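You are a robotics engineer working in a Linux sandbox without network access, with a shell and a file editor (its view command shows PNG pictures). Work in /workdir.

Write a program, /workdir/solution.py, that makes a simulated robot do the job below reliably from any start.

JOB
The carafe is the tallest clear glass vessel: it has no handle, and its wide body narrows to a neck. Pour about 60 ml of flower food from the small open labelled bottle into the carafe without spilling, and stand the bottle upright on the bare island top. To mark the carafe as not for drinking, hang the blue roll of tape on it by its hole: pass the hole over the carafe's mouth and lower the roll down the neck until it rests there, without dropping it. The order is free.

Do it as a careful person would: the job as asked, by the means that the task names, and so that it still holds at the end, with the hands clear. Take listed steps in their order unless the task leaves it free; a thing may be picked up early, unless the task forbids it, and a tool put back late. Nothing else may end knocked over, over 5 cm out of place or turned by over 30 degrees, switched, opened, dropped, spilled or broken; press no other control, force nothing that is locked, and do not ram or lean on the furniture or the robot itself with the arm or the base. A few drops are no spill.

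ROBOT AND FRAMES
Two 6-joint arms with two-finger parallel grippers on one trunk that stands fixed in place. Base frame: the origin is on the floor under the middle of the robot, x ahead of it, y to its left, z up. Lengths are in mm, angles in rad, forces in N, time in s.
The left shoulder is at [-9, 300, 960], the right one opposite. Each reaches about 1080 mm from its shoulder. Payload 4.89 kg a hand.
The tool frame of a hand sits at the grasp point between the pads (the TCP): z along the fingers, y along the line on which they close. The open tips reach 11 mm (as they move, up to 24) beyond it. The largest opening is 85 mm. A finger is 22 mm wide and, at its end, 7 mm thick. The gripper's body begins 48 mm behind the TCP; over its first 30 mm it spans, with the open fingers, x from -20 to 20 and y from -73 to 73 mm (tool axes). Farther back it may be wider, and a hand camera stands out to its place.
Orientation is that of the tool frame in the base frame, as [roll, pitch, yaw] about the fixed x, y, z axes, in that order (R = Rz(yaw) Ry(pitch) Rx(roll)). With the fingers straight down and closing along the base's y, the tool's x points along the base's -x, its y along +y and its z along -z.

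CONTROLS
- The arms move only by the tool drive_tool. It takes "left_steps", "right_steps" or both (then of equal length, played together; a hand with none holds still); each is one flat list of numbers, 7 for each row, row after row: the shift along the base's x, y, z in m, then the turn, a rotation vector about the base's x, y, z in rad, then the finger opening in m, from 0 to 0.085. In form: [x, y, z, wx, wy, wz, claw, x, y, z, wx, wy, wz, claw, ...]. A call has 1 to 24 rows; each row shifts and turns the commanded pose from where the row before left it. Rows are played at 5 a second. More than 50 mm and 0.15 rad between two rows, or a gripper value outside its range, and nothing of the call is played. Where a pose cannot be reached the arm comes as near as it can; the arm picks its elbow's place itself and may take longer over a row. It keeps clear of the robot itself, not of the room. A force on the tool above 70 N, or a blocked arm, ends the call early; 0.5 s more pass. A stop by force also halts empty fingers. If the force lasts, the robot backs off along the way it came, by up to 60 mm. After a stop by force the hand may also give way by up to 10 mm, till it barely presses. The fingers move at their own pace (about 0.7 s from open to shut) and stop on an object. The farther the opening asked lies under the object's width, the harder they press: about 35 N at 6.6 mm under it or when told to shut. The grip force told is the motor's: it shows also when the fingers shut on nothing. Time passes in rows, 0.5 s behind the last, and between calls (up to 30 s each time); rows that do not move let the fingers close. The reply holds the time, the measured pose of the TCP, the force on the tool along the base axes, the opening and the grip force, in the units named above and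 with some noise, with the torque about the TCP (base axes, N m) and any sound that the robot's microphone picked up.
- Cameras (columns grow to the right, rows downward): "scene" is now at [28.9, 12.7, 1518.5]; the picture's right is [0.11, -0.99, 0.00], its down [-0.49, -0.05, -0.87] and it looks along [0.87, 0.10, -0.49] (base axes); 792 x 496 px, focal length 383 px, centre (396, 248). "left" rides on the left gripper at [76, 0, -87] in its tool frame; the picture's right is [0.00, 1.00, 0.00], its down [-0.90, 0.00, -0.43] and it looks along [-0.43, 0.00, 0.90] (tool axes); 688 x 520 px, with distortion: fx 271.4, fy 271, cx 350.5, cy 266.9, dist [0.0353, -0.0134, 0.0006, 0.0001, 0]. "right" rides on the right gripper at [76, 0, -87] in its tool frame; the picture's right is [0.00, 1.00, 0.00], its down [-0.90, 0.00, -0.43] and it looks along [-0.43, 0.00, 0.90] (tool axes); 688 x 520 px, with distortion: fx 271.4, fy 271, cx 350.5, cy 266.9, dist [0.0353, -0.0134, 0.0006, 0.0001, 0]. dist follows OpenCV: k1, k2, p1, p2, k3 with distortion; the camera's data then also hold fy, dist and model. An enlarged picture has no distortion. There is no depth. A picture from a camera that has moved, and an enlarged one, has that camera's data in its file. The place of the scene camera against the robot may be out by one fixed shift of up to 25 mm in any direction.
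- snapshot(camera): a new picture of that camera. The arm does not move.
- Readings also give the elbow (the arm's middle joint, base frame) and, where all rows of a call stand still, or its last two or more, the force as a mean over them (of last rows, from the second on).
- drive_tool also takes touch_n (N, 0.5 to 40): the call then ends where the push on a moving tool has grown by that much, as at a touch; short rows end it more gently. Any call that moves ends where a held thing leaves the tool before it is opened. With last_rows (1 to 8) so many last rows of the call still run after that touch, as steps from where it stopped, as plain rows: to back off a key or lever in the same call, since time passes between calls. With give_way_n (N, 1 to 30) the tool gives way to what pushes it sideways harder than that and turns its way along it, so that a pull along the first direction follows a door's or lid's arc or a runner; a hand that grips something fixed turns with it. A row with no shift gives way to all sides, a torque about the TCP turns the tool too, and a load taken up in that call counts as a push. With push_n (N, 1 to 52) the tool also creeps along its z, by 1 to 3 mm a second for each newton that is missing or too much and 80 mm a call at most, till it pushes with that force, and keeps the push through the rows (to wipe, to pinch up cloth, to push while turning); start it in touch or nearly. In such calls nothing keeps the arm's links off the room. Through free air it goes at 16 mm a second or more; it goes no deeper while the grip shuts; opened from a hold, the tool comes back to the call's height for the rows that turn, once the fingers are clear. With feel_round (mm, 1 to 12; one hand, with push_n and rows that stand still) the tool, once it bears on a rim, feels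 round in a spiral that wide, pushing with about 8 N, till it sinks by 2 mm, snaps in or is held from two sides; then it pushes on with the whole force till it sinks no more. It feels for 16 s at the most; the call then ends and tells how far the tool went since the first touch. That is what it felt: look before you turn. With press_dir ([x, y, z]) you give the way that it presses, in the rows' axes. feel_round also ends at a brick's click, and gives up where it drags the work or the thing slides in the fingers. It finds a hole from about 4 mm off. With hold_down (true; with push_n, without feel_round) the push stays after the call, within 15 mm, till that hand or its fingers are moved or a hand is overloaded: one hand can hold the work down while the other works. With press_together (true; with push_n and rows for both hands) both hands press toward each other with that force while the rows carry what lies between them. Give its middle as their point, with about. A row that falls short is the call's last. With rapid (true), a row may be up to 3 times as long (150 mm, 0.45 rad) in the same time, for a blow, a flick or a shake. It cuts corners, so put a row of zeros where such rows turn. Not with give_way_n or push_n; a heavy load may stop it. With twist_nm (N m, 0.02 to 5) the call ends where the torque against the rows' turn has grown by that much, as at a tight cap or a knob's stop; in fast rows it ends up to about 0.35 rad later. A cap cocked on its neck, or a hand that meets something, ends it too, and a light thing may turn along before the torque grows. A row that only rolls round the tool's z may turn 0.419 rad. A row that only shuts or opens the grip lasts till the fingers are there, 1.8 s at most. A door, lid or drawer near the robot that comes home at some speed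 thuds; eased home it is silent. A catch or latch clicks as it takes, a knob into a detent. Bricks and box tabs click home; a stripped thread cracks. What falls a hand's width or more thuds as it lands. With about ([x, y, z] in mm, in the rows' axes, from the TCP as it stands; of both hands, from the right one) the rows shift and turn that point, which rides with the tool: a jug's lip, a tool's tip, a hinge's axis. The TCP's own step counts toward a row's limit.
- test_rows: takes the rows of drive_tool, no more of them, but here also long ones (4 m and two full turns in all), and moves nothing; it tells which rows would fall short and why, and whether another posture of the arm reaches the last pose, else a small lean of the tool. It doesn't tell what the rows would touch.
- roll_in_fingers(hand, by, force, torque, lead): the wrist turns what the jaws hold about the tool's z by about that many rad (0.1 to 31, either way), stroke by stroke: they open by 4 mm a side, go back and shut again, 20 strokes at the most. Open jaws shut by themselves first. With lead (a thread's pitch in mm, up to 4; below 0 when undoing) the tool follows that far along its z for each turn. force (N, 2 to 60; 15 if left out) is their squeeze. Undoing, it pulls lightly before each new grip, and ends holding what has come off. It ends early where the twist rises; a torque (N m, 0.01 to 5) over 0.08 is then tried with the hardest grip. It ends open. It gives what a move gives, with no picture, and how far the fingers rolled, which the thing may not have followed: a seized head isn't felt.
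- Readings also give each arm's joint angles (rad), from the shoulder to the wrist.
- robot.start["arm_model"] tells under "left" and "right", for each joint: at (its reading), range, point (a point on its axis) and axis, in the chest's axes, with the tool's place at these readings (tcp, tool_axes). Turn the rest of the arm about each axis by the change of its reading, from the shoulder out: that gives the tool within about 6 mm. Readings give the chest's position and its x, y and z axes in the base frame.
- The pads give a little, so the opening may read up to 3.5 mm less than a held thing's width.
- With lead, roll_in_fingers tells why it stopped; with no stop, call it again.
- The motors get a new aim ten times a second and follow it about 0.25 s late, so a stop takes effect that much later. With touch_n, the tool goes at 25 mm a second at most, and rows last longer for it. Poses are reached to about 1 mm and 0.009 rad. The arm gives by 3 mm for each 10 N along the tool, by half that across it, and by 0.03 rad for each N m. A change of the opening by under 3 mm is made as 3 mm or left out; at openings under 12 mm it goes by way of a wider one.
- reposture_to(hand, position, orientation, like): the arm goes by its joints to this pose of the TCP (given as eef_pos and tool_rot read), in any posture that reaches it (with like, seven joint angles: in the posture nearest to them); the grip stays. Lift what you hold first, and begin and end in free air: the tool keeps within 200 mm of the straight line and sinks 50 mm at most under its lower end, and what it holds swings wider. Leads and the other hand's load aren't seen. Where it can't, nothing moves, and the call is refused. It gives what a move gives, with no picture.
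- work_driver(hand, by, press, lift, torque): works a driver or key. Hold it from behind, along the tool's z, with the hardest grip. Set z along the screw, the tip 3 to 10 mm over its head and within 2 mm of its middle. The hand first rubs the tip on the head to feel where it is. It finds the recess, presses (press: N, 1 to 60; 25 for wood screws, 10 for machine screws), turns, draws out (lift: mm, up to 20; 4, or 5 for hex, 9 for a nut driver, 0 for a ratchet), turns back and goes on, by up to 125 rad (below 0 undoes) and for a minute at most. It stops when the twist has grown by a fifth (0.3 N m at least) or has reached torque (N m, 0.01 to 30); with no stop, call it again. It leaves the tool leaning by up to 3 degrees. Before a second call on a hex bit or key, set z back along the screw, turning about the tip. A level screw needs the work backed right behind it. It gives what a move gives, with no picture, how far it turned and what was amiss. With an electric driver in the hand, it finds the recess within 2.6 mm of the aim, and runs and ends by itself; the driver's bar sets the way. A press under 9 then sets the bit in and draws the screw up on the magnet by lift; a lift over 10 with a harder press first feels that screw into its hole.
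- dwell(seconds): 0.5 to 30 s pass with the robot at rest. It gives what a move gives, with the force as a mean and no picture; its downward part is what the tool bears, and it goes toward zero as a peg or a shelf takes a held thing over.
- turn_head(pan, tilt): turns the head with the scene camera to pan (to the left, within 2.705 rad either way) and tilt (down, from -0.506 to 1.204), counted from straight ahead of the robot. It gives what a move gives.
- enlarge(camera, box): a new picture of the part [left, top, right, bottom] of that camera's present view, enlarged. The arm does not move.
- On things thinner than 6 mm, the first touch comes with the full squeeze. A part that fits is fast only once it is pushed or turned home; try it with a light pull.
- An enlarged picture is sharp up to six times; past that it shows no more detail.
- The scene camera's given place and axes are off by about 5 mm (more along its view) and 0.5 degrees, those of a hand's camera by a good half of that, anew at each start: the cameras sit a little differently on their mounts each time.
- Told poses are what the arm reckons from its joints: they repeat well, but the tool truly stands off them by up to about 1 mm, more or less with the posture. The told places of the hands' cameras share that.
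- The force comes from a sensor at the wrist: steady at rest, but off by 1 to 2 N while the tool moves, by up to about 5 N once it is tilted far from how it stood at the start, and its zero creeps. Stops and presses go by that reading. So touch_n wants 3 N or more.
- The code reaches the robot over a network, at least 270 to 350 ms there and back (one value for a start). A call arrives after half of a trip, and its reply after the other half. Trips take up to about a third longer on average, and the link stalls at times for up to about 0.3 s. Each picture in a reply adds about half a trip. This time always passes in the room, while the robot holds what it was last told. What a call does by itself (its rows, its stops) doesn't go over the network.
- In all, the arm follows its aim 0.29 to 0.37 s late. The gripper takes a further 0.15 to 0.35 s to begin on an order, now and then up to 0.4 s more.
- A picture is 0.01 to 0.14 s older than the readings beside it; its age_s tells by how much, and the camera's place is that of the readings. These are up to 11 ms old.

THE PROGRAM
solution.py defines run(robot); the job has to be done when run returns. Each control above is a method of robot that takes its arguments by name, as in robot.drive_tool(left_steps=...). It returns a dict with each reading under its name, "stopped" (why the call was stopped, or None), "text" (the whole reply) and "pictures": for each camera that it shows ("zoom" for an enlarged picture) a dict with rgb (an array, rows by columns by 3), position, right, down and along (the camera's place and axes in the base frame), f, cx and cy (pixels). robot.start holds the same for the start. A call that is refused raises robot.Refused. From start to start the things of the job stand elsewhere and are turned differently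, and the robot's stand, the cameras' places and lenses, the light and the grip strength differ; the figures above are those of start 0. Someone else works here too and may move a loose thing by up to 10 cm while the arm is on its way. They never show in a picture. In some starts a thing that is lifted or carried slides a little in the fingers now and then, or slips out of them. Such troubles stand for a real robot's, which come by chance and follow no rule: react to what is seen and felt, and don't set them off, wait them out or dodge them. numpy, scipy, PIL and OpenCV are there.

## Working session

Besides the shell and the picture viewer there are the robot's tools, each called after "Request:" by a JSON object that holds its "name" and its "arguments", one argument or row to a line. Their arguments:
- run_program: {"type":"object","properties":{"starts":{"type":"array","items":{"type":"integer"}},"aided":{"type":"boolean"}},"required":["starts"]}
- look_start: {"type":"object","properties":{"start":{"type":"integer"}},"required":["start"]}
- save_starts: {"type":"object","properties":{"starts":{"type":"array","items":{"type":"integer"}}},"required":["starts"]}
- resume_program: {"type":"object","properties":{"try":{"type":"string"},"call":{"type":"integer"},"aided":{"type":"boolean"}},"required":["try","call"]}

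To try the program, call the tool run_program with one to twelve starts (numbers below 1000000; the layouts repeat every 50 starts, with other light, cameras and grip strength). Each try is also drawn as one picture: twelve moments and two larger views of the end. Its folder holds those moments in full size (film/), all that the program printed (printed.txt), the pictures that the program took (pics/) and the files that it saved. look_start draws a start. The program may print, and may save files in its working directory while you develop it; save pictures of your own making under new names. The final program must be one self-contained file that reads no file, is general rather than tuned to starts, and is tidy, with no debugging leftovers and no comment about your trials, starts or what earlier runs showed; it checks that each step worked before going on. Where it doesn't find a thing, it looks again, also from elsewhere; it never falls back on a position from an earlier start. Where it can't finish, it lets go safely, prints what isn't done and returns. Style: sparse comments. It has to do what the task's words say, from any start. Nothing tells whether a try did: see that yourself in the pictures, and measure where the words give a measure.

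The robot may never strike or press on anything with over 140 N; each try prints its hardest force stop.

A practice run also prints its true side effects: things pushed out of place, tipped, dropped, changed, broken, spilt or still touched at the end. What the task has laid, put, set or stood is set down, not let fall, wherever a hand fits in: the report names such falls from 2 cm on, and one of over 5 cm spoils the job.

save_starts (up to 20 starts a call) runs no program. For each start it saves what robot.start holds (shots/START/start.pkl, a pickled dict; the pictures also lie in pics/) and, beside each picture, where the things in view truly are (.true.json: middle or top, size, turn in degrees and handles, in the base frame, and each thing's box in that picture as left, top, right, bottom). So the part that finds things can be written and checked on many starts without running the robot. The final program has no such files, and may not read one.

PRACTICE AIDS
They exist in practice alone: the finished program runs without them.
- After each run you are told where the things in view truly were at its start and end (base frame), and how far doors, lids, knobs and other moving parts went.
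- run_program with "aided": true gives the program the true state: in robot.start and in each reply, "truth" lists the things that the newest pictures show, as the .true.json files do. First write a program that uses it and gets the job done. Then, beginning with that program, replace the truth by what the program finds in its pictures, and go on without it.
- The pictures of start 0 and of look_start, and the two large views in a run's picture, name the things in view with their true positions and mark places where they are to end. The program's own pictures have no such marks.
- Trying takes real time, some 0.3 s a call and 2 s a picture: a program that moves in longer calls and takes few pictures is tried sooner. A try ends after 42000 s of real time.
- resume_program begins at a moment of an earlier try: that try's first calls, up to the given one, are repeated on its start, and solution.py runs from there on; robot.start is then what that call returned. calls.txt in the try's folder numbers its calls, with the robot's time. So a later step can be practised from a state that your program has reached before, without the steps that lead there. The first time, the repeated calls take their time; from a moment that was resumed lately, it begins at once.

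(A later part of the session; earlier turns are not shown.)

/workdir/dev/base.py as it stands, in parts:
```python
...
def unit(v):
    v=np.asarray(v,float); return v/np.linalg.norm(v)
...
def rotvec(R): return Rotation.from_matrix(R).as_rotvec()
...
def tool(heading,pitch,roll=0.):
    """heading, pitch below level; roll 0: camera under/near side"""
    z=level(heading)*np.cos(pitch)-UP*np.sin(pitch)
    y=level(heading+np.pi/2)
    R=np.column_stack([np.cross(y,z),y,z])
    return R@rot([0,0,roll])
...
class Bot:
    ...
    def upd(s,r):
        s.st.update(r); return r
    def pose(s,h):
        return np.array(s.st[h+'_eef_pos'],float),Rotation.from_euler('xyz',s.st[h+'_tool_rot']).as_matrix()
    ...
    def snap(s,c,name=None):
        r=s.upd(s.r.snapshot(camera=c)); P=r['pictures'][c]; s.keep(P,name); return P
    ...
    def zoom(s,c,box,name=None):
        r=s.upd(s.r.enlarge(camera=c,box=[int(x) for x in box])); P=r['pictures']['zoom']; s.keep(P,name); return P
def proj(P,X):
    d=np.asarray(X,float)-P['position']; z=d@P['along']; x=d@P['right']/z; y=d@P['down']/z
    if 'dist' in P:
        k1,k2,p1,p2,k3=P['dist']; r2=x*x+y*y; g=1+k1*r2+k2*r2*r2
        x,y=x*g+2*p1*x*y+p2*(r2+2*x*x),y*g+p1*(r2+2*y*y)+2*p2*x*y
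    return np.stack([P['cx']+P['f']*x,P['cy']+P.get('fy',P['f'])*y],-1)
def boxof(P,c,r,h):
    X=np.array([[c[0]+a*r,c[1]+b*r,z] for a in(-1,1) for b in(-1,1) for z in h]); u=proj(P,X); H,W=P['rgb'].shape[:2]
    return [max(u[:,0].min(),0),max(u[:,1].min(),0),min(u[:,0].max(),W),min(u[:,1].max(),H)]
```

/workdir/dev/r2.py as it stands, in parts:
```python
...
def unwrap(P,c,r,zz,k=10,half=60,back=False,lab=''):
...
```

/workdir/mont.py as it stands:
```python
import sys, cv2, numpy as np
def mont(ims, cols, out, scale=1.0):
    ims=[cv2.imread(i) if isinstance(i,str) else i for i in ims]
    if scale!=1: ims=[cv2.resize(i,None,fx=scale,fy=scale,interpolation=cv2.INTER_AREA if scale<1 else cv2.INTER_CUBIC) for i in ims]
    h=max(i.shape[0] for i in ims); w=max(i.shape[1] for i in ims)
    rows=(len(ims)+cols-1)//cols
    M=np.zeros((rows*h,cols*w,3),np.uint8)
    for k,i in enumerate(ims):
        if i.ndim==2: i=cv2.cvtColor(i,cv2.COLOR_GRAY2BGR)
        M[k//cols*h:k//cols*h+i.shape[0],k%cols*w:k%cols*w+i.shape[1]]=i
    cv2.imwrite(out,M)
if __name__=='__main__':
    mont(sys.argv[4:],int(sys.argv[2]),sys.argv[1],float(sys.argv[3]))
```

View /workdir/v/a.png

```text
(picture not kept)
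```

```bash
cd /workdir; ls -l --time-style=full-iso runs/007_start0/*.pkl | awk '{print $7,$9}' | sort | sed -n '1p;5p;10p;20p;30p;$p'; ls -ld --time-style=full-iso runs/*; ls -l --time-style=full-iso dev/; cat > dev/r3.py <<'E'
import sys; sys.path.insert(0,'/workdir'); sys.path.insert(0,'/workdir/dev')
from base import *; from mont import mont; from r2 import unwrap
L=lambda n,r='007': pickle.load(open(f'runs/{r}_start0/{n}.pkl','rb'))[0]
C=np.array([713,-127.]);B=np.array([775,-363.])
ims=[unwrap(L(n),C,47,(-3,22),lab=n) for n in 'l0 lb88 lb89 la90 lb90 lb91 lb92 lb93'.split()]
mont(ims,4,'v/a.png')
mont([f'runs/007_start0/my_{n}.png' for n in('botend','botend2')],2,'v/b.png')
E
python3 dev/r3.py
```

```text
02:16:16.689516007 runs/007_start0/l0.pkl
02:20:27.841261134 runs/007_start0/la84.pkl
02:23:32.921812604 runs/007_start0/r86.pkl
02:39:35.556074013 runs/007_start0/la90.pkl
02:52:46.642529352 runs/007_start0/lb93.pkl
02:53:27.082779007 runs/007_start0/lzend2.pkl
drwxr-xr-x 4 agent agent 4096 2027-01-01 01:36:29.075331977 +0000 runs/003_start0
drwxr-xr-x 4 agent agent 4096 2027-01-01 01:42:28.759347148 +0000 runs/004_start0
drwxr-xr-x 4 agent agent 4096 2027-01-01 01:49:57.227366064 +0000 runs/005_start0
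drwxr-xr-x 4 agent agent 4096 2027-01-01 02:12:48.643423908 +0000 runs/006_start0
drwxr-xr-x 4 agent agent 4096 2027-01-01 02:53:38.751527249 +0000 runs/007_start0
total 32
-rw-r--r-- 1 agent agent 4294 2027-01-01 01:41:08.131343747 +0000 base.py
-rw-r--r-- 1 agent agent 1551 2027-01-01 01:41:08.139343748 +0000 e1.py
-rw-r--r-- 1 agent agent 2757 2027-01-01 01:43:50.391350591 +0000 e2.py
-rw-r--r-- 1 agent agent 1489 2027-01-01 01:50:54.415368476 +0000 e3.py
-rw-r--r-- 1 agent agent 1570 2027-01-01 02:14:44.287428785 +0000 e4.py
-rw-r--r-- 1 agent agent 1218 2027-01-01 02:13:33.291425791 +0000 r2.py
-rw-r--r-- 1 agent agent 1053 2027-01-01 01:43:04.091348638 +0000 rect.py
```

View /workdir/v/a.png

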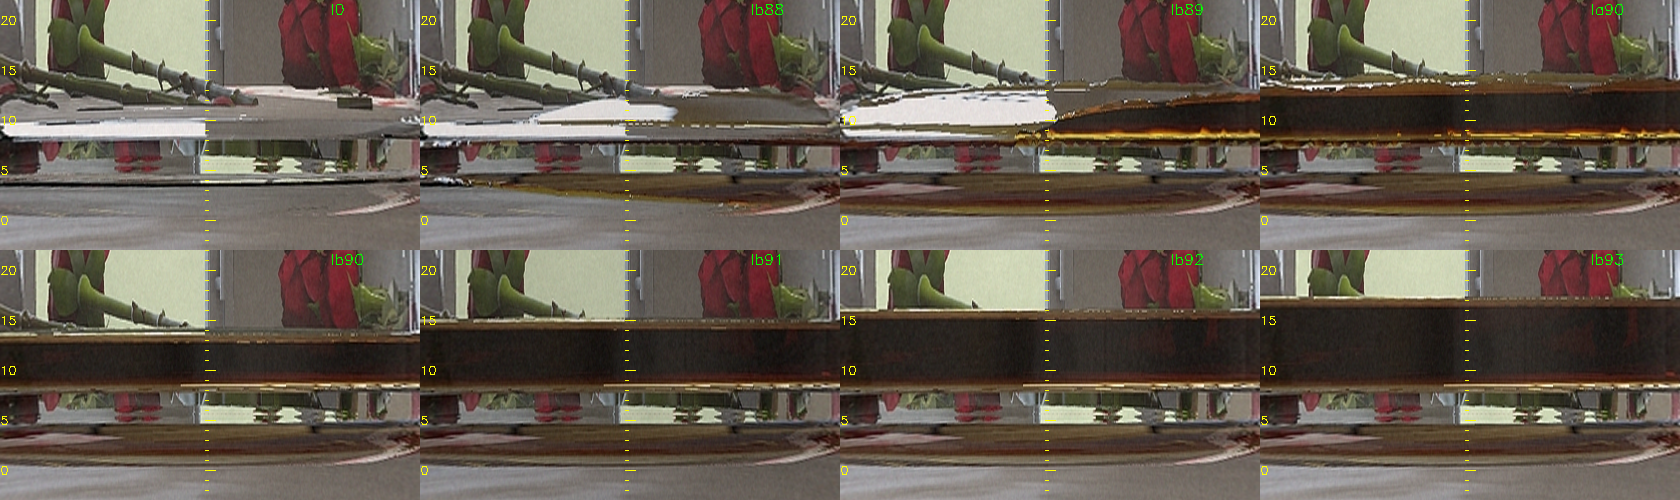

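View /workdir/v/b.png

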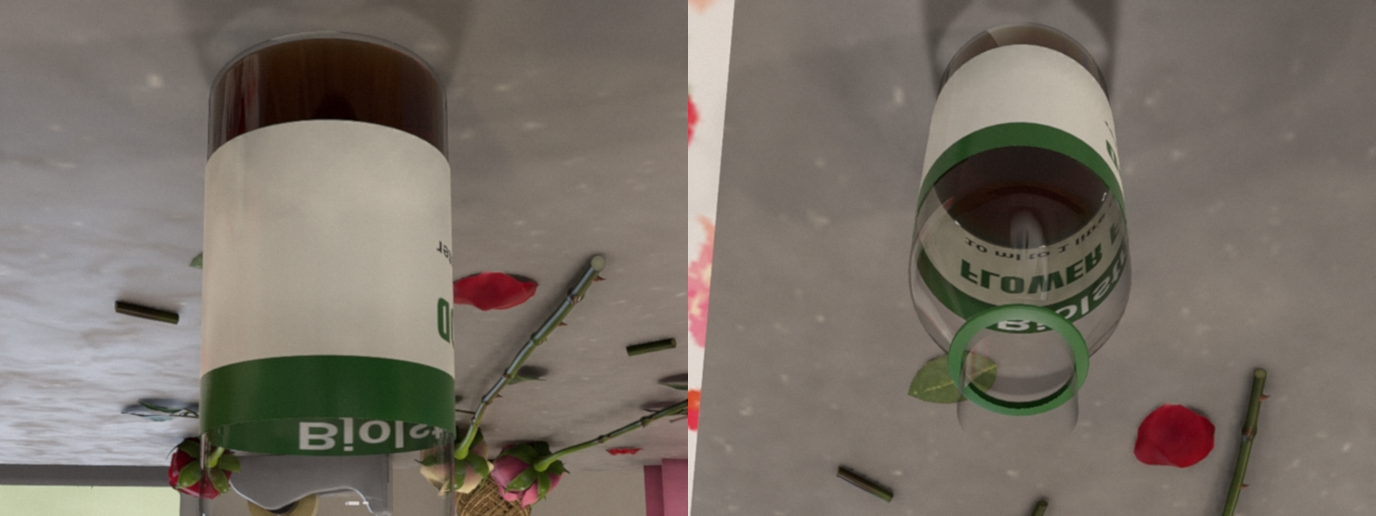

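```bash
cd /workdir; cat > dev/r4.py <<'E'
import sys,json; sys.path.insert(0,'/workdir'); sys.path.insert(0,'/workdir/dev')
from base import *; from mont import mont; from r2 import unwrap
def LP(path):
    P={k:(np.array(v) if isinstance(v,list) else v) for k,v in json.load(open(path+'.json')).items()}; P['rgb']=cv2.imread(path+'.png')[...,::-1].copy(); return P
def ray(P,u,v):
    return unit(P['along']+(u-P['cx'])/P['f']*P['right']+(v-P['cy'])/P['f']*P['down'])
if __name__=='__main__':
    L=lambda n,r='007': pickle.load(open(f'runs/{r}_start0/{n}.pkl','rb'))[0]
    B=np.array([775,-363.]); C=np.array([713,-127.])
    P=LP('runs/003_start0/pics/002_zoom')
    # bottle place as this camera sees it, from the neck ring
    d=ray(P,439,129.5); c=P['position']+d*(1031-P['position'][2])/d[2]; print(c)
    Q=L('botend2'); d=ray(Q,330.5,360); c2=Q['position']+d*(1031-Q['position'][2])/d[2]; print(c2)
    a=unwrap(P,c,28,(30,90),k=10,back=True); b=unwrap(Q,c2,28,(30,90),k=10,back=True)
    e=cv2.resize(L('lb93')['rgb'][190:310,110:230,::-1],None,fx=5,fy=5,interpolation=cv2.INTER_CUBIC)
    f=cv2.resize(L('botz1','004')['rgb'][40:190,190:290,::-1],None,fx=4,fy=4,interpolation=cv2.INTER_CUBIC)
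    cv2.imwrite('v/a.png',np.hstack([a,b,e,np.clip(f*1.6,0,255).astype(np.uint8)])); print(L('lb93')['f'],L('botz1','004')['f'])
E
python3 dev/r4.py
```

```text
[ 779.9962135  -355.44535238 1031.        ]
[ 775.09692507 -363.88117154 1031.        ]
1547.2 1078.7
```

View /workdir/v/a.png

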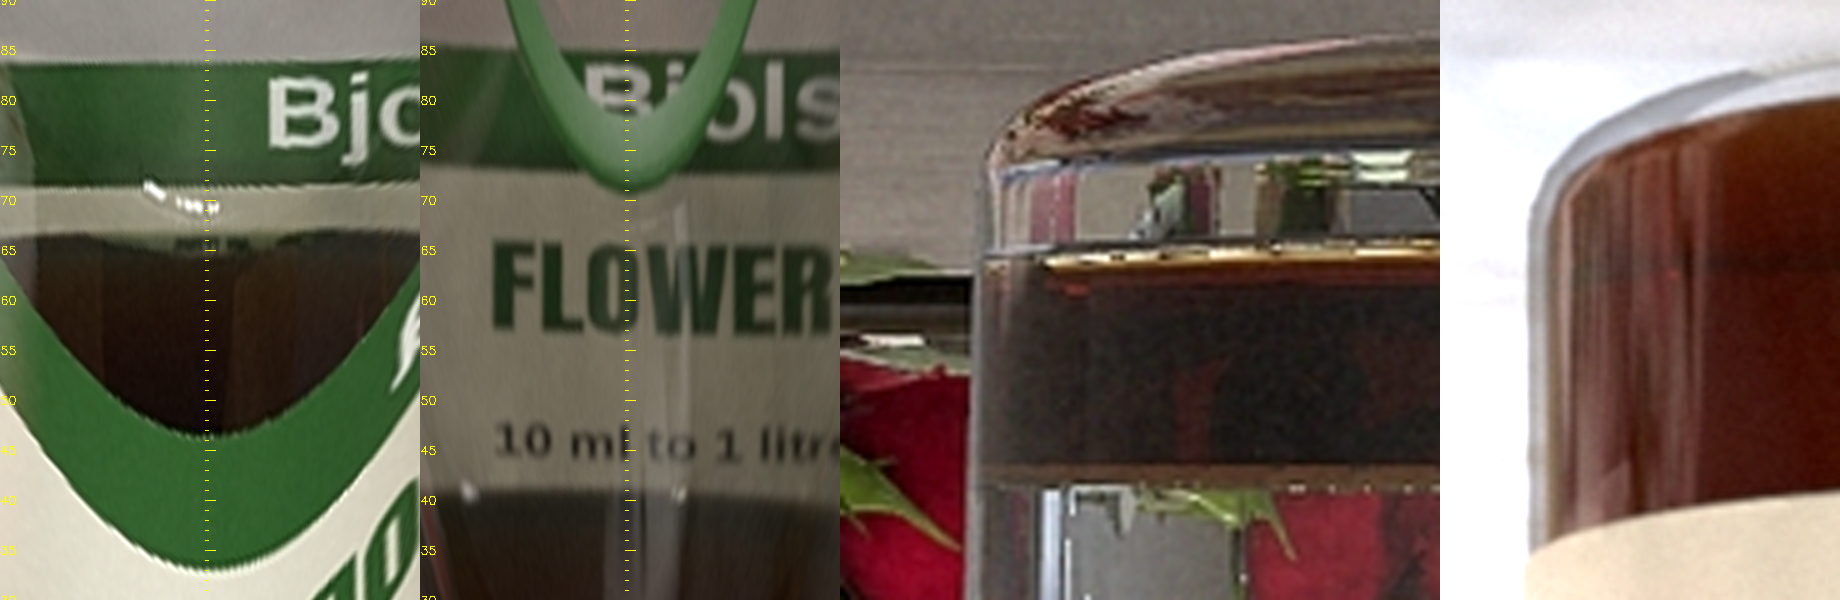

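```bash
cd /workdir; cat > dev/e5.py <<'E'
def run(robot):
    b=Bot(robot)
    pickle.dump(b.st['truth'],open('truth.pkl','wb'))
    R=tool(0,np.pi/2)
    rows={}
    for h,s in(('left',1),('right',-1)):
        p,R0=b.pose(h); d=(np.array([380,s*400,1400.])-p)/8000; w=rotvec(R@R0.T)/8
        rows[h+'_steps']=[float(x) for x in list(d)+list(w)+[0.085]]*8
    b.upd(robot.drive_tool(**rows))
    b.upd(robot.turn_head(pan=0.,tilt=0.62))
    S=b.snap('scene','scene')
    u=proj(S,np.array([[x,y,z] for x in(540,1020) for y in(-470,450) for z in(900,)]+[[1000,0,1160]]))
    b.zoom('scene',[max(u[:,0].min(),0),max(u[:,1].min(),0),min(u[:,0].max(),792),min(u[:,1].max(),496)],'wide')
    T={t['name']:np.array(t['centre']) for t in robot.start['truth'] if 'centre' in t}
    if 'carafe' in T: b.zoom('scene',boxof(S,T['carafe'],110,[900,1150]),'zcar')
    if 'bottle of flower food' in T: b.zoom('scene',boxof(S,T['bottle of flower food'],70,[900,1050]),'zbot')
    rows={}
    for h,s in(('left',1),('right',-1)):
        p,R0=b.pose(h); R=tool(-s*0.25,np.radians(75)); d=(np.array([560,s*190,1330.])-p)/8000; w=rotvec(R@R0.T)/8
        rows[h+'_steps']=[float(x) for x in list(d)+list(w)+[0.085]]*8+[0,0,0,0,0,0,0.085]
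    b.upd(robot.drive_tool(**rows))
    b.snap('left','left'); b.snap('right','right')
    pickle.dump(b.st['truth'],open('truth2.pkl','wb'))
E
cat dev/base.py dev/e5.py > solution.py; python3 mont.py v/a.png 2 1 shots/{16,25,34,36}/pics/000_scene.png
```

```text
(no output)
```

View /workdir/v/a.png

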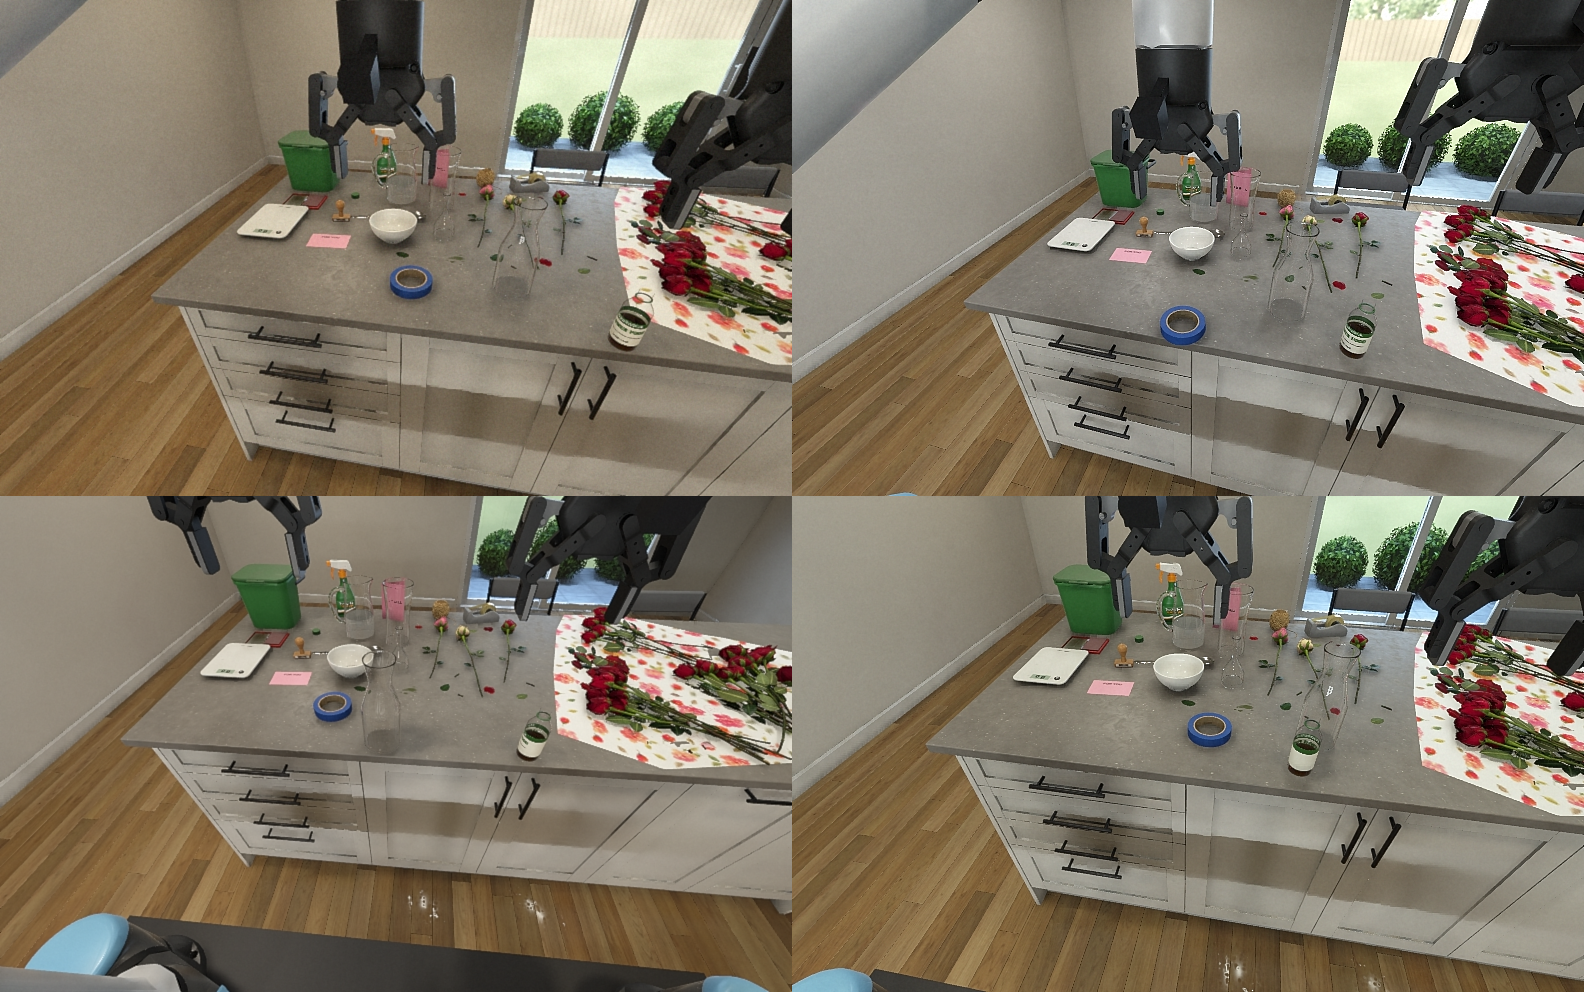

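Request:
{"name": "run_program", "arguments": {
  "starts": [12,8,16,36],
  "aided": true
}}

```text
start 12: the program ran to its end; ended at 10 s after 9 calls; force stops 0; side effects: none; picture: runs/008_start12/film.png
truly, at the start (base frame, mm): bottle of flower food middle [925.0, -62.0, 974.0], turned 47.0 degrees; carafe middle [777.0, -62.0, 1025.0], turned 10.0 degrees; island top top [1110.0, 150.0, 900.0], turned -90.0 degrees; masking tape middle [810.0, 253.0, 912.0], turned -118.0 degrees
truly, at the end (base frame, mm): bottle of flower food middle [925.0, -62.0, 974.0], turned 47.0 degrees; carafe middle [777.0, -62.0, 1025.0], turned 10.0 degrees; island top top [1110.0, 150.0, 900.0], turned -90.0 degrees; masking tape middle [810.0, 253.0, 912.0], turned -118.0 degrees

start 8: the program ran to its end; ended at 10 s after 9 calls; force stops 0; side effects: none; picture: runs/008_start8/film.png
truly, at the start (base frame, mm): bottle of flower food middle [664.0, -62.0, 974.0], turned -177.0 degrees; carafe middle [799.0, 21.0, 1025.0], turned 151.0 degrees; island top top [1060.0, 200.0, 900.0], turned -90.0 degrees; masking tape middle [646.0, 40.0, 912.0], turned 1.0 degrees
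truly, at the end (base frame, mm): bottle of flower food middle [664.0, -62.0, 974.0], turned -177.0 degrees; carafe middle [799.0, 21.0, 1025.0], turned 151.0 degrees; island top top [1060.0, 200.0, 900.0], turned -90.0 degrees; masking tape middle [646.0, 40.0, 912.0], turned 1.0 degrees

start 16: the program ran to its end; ended at 10 s after 9 calls; force stops 0; side effects: none; picture: runs/008_start16/film.png
truly, at the start (base frame, mm): bottle of flower food middle [629.0, -389.0, 974.0], turned -135.0 degrees; carafe middle [783.0, -170.0, 1025.0], turned 170.0 degrees; island top top [1060.0, 150.0, 900.0], turned -90.0 degrees; masking tape middle [751.0, 92.0, 912.0], turned -125.0 degrees
truly, at the end (base frame, mm): bottle of flower food middle [629.0, -389.0, 974.0], turned -135.0 degrees; carafe middle [783.0, -170.0, 1025.0], turned 170.0 degrees; island top top [1060.0, 150.0, 900.0], turned -90.0 degrees; masking tape middle [751.0, 92.0, 912.0], turned -125.0 degrees

start 36: the program ran to its end; ended at 10 s after 9 calls; force stops 0; side effects: none; picture: runs/008_start36/film.png
truly, at the start (base frame, mm): bottle of flower food middle [667.0, -160.0, 974.0], turned 77.0 degrees; carafe middle [778.0, -205.0, 1025.0], turned 170.0 degrees; island top top [1060.0, 150.0, 900.0], turned -90.0 degrees; masking tape middle [764.0, 61.0, 912.0], turned 13.0 degrees
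truly, at the end (base frame, mm): bottle of flower food middle [667.0, -160.0, 974.0], turned 77.0 degrees; carafe middle [778.0, -205.0, 1025.0], turned 170.0 degrees; island top top [1060.0, 150.0, 900.0], turned -90.0 degrees; masking tape middle [764.0, 61.0, 912.0], turned 13.0 degrees
```

```bash
cd /workdir; python3 mont.py v/a.png 3 0.75 runs/008_start{12,16,36}/my_{wide,left,right}.png
```

```text
(no output)
```

View /workdir/v/a.png

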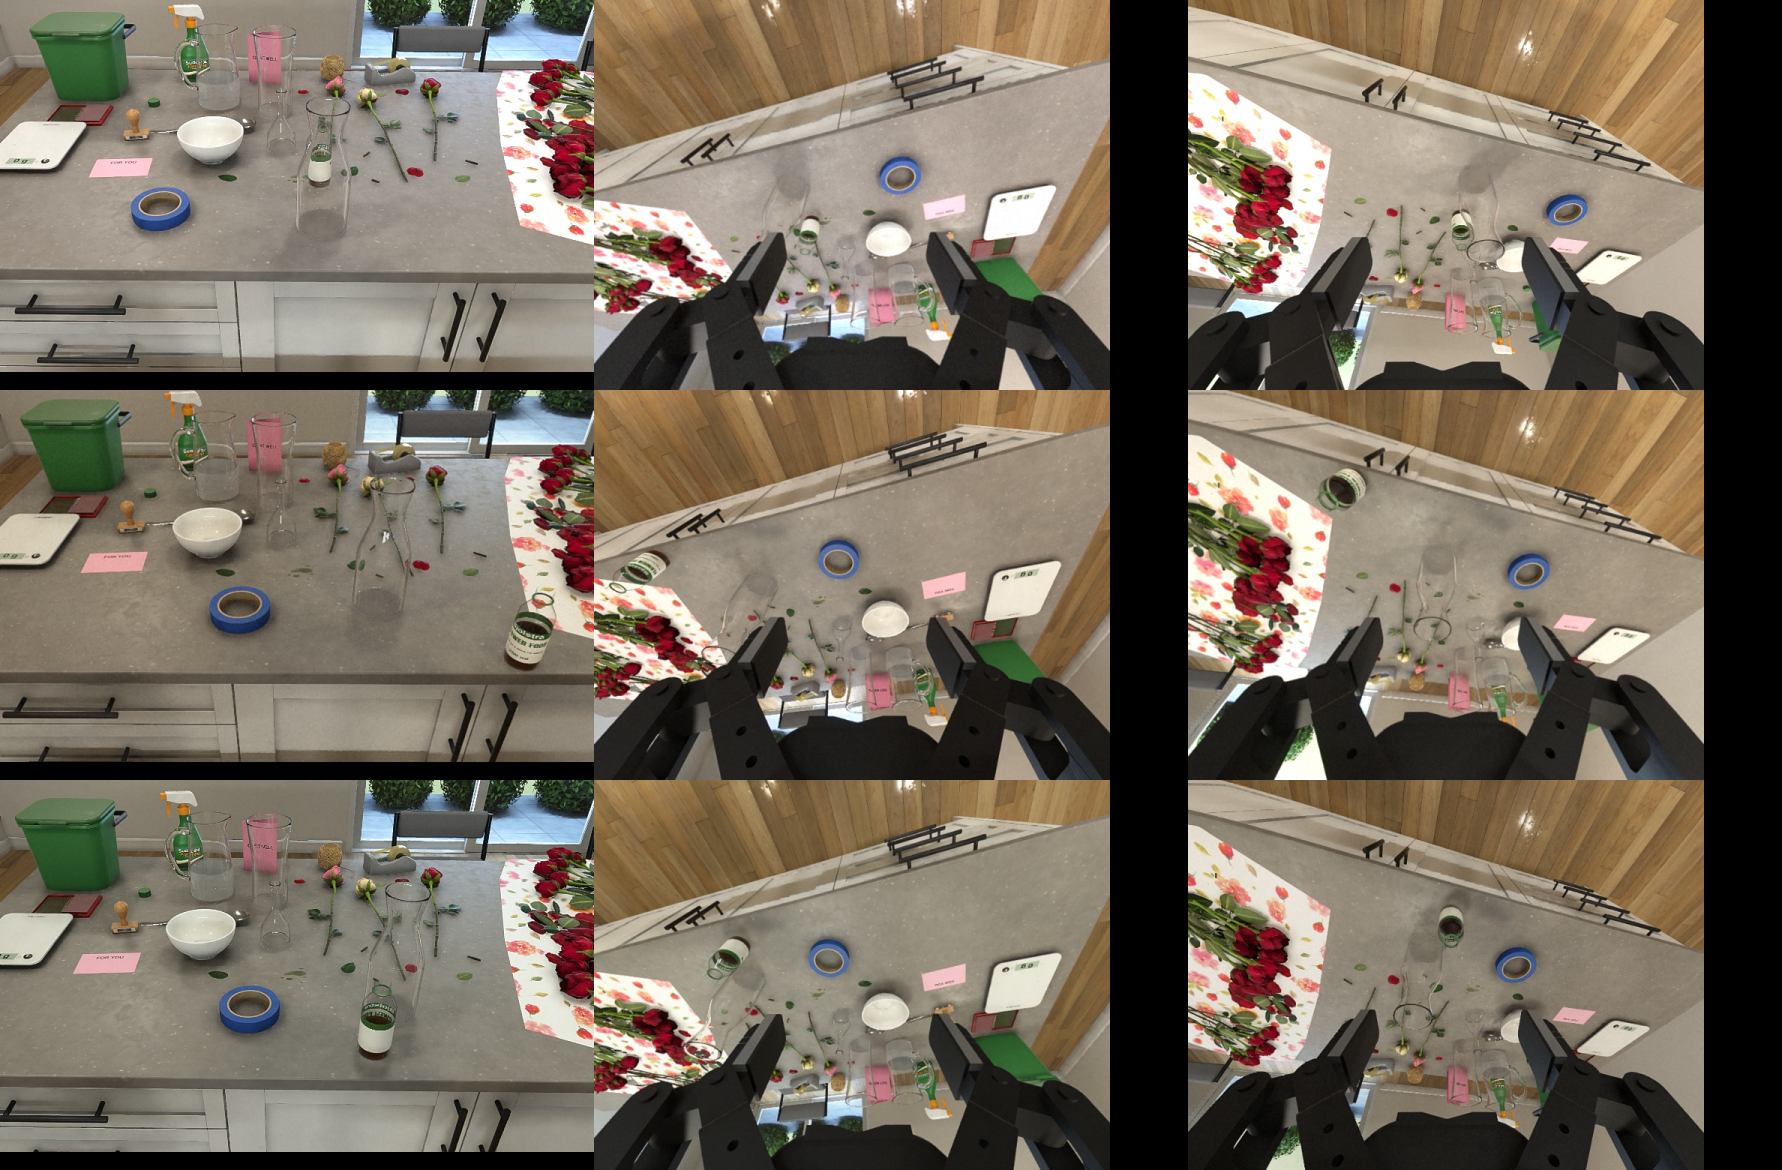

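Request:
{"name": "run_program", "arguments": {
  "starts": [1,2,3,5,7,10,13,14,18,19,20,21],
  "aided": true
}}

```text
start 1: the program ran to its end; ended at 10 s after 9 calls; force stops 0; side effects: none; picture: runs/009_start1/film.png
truly, at the start (base frame, mm): bottle of flower food middle [790.0, -105.0, 974.0], turned 98.0 degrees; carafe middle [859.0, 3.0, 1025.0], turned -96.0 degrees; island top top [1060.0, 200.0, 900.0], turned -90.0 degrees; masking tape middle [750.0, 319.0, 912.0], turned -96.0 degrees
truly, at the end (base frame, mm): bottle of flower food middle [790.0, -105.0, 974.0], turned 98.0 degrees; carafe middle [859.0, 3.0, 1025.0], turned -96.0 degrees; island top top [1060.0, 200.0, 900.0], turned -90.0 degrees; masking tape middle [750.0, 319.0, 912.0], turned -96.0 degrees

start 2: the program ran to its end; ended at 10 s after 9 calls; force stops 0; side effects: none; picture: runs/009_start2/film.png
truly, at the start (base frame, mm): bottle of flower food middle [609.0, -109.0, 974.0], turned 34.0 degrees; carafe middle [793.0, -22.0, 1025.0], turned 110.0 degrees; island top top [1010.0, 150.0, 900.0], turned -90.0 degrees; masking tape middle [619.0, 92.0, 912.0], turned -115.0 degrees
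truly, at the end (base frame, mm): bottle of flower food middle [609.0, -109.0, 974.0], turned 34.0 degrees; carafe middle [793.0, -22.0, 1025.0], turned 110.0 degrees; island top top [1010.0, 150.0, 900.0], turned -90.0 degrees; masking tape middle [619.0, 92.0, 912.0], turned -115.0 degrees

start 3: the program ran to its end; ended at 11 s after 9 calls; force stops 0; side effects: none; picture: runs/009_start3/film.png
truly, at the start (base frame, mm): bottle of flower food middle [592.0, -113.0, 974.0], turned 111.0 degrees; carafe middle [660.0, 41.0, 1025.0], turned -9.0 degrees; island top top [1010.0, 200.0, 900.0], turned -90.0 degrees; masking tape middle [753.0, 260.0, 912.0], turned 2.0 degrees
truly, at the end (base frame, mm): bottle of flower food middle [592.0, -113.0, 974.0], turned 111.0 degrees; carafe middle [660.0, 41.0, 1025.0], turned -9.0 degrees; island top top [1010.0, 200.0, 900.0], turned -90.0 degrees; masking tape middle [753.0, 260.0, 912.0], turned 2.0 degrees

start 5: the program ran to its end; ended at 10 s after 9 calls; force stops 0; side effects: none; picture: runs/009_start5/film.png
truly, at the start (base frame, mm): bottle of flower food middle [768.0, -324.0, 974.0], turned 179.0 degrees; carafe middle [805.0, -175.0, 1025.0], turned -90.0 degrees; island top top [1060.0, 150.0, 900.0], turned -90.0 degrees; masking tape middle [669.0, -28.0, 912.0], turned 4.0 degrees
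truly, at the end (base frame, mm): bottle of flower food middle [768.0, -324.0, 974.0], turned 179.0 degrees; carafe middle [805.0, -175.0, 1025.0], turned -90.0 degrees; island top top [1060.0, 150.0, 900.0], turned -90.0 degrees; masking tape middle [669.0, -28.0, 912.0], turned 4.0 degrees

start 7: the program ran to its end; ended at 10 s after 9 calls; force stops 0; side effects: none; picture: runs/009_start7/film.png
truly, at the start (base frame, mm): bottle of flower food middle [706.0, -181.0, 974.0], turned -128.0 degrees; carafe middle [692.0, -69.0, 1025.0], turned 77.0 degrees; island top top [1010.0, 200.0, 900.0], turned -90.0 degrees; masking tape middle [737.0, 144.0, 912.0], turned 32.0 degrees
truly, at the end (base frame, mm): bottle of flower food middle [706.0, -181.0, 974.0], turned -128.0 degrees; carafe middle [692.0, -69.0, 1025.0], turned 77.0 degrees; island top top [1010.0, 200.0, 900.0], turned -90.0 degrees; masking tape middle [737.0, 144.0, 912.0], turned 32.0 degrees

start 10: the program ran to its end; ended at 10 s after 9 calls; force stops 0; side effects: none; picture: runs/009_start10/film.png
truly, at the start (base frame, mm): bottle of flower food middle [653.0, -367.0, 974.0], turned -14.0 degrees; carafe middle [641.0, -225.0, 1025.0], turned 154.0 degrees; island top top [1010.0, 150.0, 900.0], turned -90.0 degrees; masking tape middle [746.0, 53.0, 912.0], turned 4.0 degrees
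truly, at the end (base frame, mm): bottle of flower food middle [653.0, -367.0, 974.0], turned -14.0 degrees; carafe middle [641.0, -225.0, 1025.0], turned 154.0 degrees; island top top [1010.0, 150.0, 900.0], turned -90.0 degrees; masking tape middle [746.0, 53.0, 912.0], turned 4.0 degrees

start 13: the program ran to its end; ended at 10 s after 9 calls; force stops 0; side effects: none; picture: runs/009_start13/film.png
truly, at the start (base frame, mm): bottle of flower food middle [788.0, -250.0, 974.0], turned 142.0 degrees; carafe middle [751.0, -90.0, 1025.0], turned -145.0 degrees; island top top [1110.0, 150.0, 900.0], turned -90.0 degrees; masking tape middle [760.0, 187.0, 912.0], turned 105.0 degrees
truly, at the end (base frame, mm): bottle of flower food middle [788.0, -250.0, 974.0], turned 142.0 degrees; carafe middle [751.0, -90.0, 1025.0], turned -145.0 degrees; island top top [1110.0, 150.0, 900.0], turned -90.0 degrees; masking tape middle [760.0, 187.0, 912.0], turned 105.0 degrees

start 14: the program ran to its end; ended at 11 s after 9 calls; force stops 0; side effects: none; picture: runs/009_start14/film.png
truly, at the start (base frame, mm): bottle of flower food middle [820.0, -140.0, 974.0], turned 159.0 degrees; carafe middle [678.0, -52.0, 1025.0], turned -145.0 degrees; island top top [1060.0, 200.0, 900.0], turned -90.0 degrees; masking tape middle [787.0, 176.0, 912.0], turned -56.0 degrees
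truly, at the end (base frame, mm): bottle of flower food middle [820.0, -140.0, 974.0], turned 159.0 degrees; carafe middle [678.0, -52.0, 1025.0], turned -145.0 degrees; island top top [1060.0, 200.0, 900.0], turned -90.0 degrees; masking tape middle [787.0, 176.0, 912.0], turned -56.0 degrees

start 18: the program ran to its end; ended at 10 s after 9 calls; force stops 0; side effects: none; picture: runs/009_start18/film.png
truly, at the start (base frame, mm): bottle of flower food middle [682.0, -129.0, 974.0], turned -62.0 degrees; carafe middle [675.0, 170.0, 1025.0], turned -118.0 degrees; island top top [1060.0, 250.0, 900.0], turned -90.0 degrees; masking tape middle [803.0, 368.0, 912.0], turned -16.0 degrees
truly, at the end (base frame, mm): bottle of flower food middle [682.0, -129.0, 974.0], turned -62.0 degrees; carafe middle [675.0, 170.0, 1025.0], turned -118.0 degrees; island top top [1060.0, 250.0, 900.0], turned -90.0 degrees; masking tape middle [803.0, 368.0, 912.0], turned -16.0 degrees

start 19: the program ran to its end; ended at 11 s after 9 calls; force stops 0; side effects: none; picture: runs/009_start19/film.png
truly, at the start (base frame, mm): bottle of flower food middle [858.0, -139.0, 974.0], turned -150.0 degrees; carafe middle [708.0, -43.0, 1025.0], turned -28.0 degrees; island top top [1110.0, 200.0, 900.0], turned -90.0 degrees; masking tape middle [801.0, 231.0, 912.0], turned -43.0 degrees
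truly, at the end (base frame, mm): bottle of flower food middle [858.0, -139.0, 974.0], turned -150.0 degrees; carafe middle [708.0, -43.0, 1025.0], turned -28.0 degrees; island top top [1110.0, 200.0, 900.0], turned -90.0 degrees; masking tape middle [801.0, 231.0, 912.0], turned -43.0 degrees

start 20: the program ran to its end; ended at 10 s after 9 calls; force stops 0; side effects: none; picture: runs/009_start20/film.png
truly, at the start (base frame, mm): bottle of flower food middle [766.0, -192.0, 974.0], turned -6.0 degrees; carafe middle [627.0, -138.0, 1025.0], turned 125.0 degrees; island top top [1010.0, 150.0, 900.0], turned -90.0 degrees; masking tape middle [741.0, 183.0, 912.0], turned -167.0 degrees
truly, at the end (base frame, mm): bottle of flower food middle [766.0, -192.0, 974.0], turned -6.0 degrees; carafe middle [627.0, -138.0, 1025.0], turned 125.0 degrees; island top top [1010.0, 150.0, 900.0], turned -90.0 degrees; masking tape middle [741.0, 183.0, 912.0], turned -167.0 degrees

start 21: the program ran to its end; ended at 10 s after 9 calls; force stops 0; side effects: none; picture: runs/009_start21/film.png
truly, at the start (base frame, mm): bottle of flower food middle [760.0, -143.0, 974.0], turned 124.0 degrees; carafe middle [680.0, -21.0, 1025.0], turned 170.0 degrees; island top top [1010.0, 200.0, 900.0], turned -90.0 degrees; masking tape middle [755.0, 222.0, 912.0], turned -90.0 degrees
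truly, at the end (base frame, mm): bottle of flower food middle [760.0, -143.0, 974.0], turned 124.0 degrees; carafe middle [680.0, -21.0, 1025.0], turned 170.0 degrees; island top top [1010.0, 200.0, 900.0], turned -90.0 degrees; masking tape middle [755.0, 222.0, 912.0], turned -90.0 degrees
```

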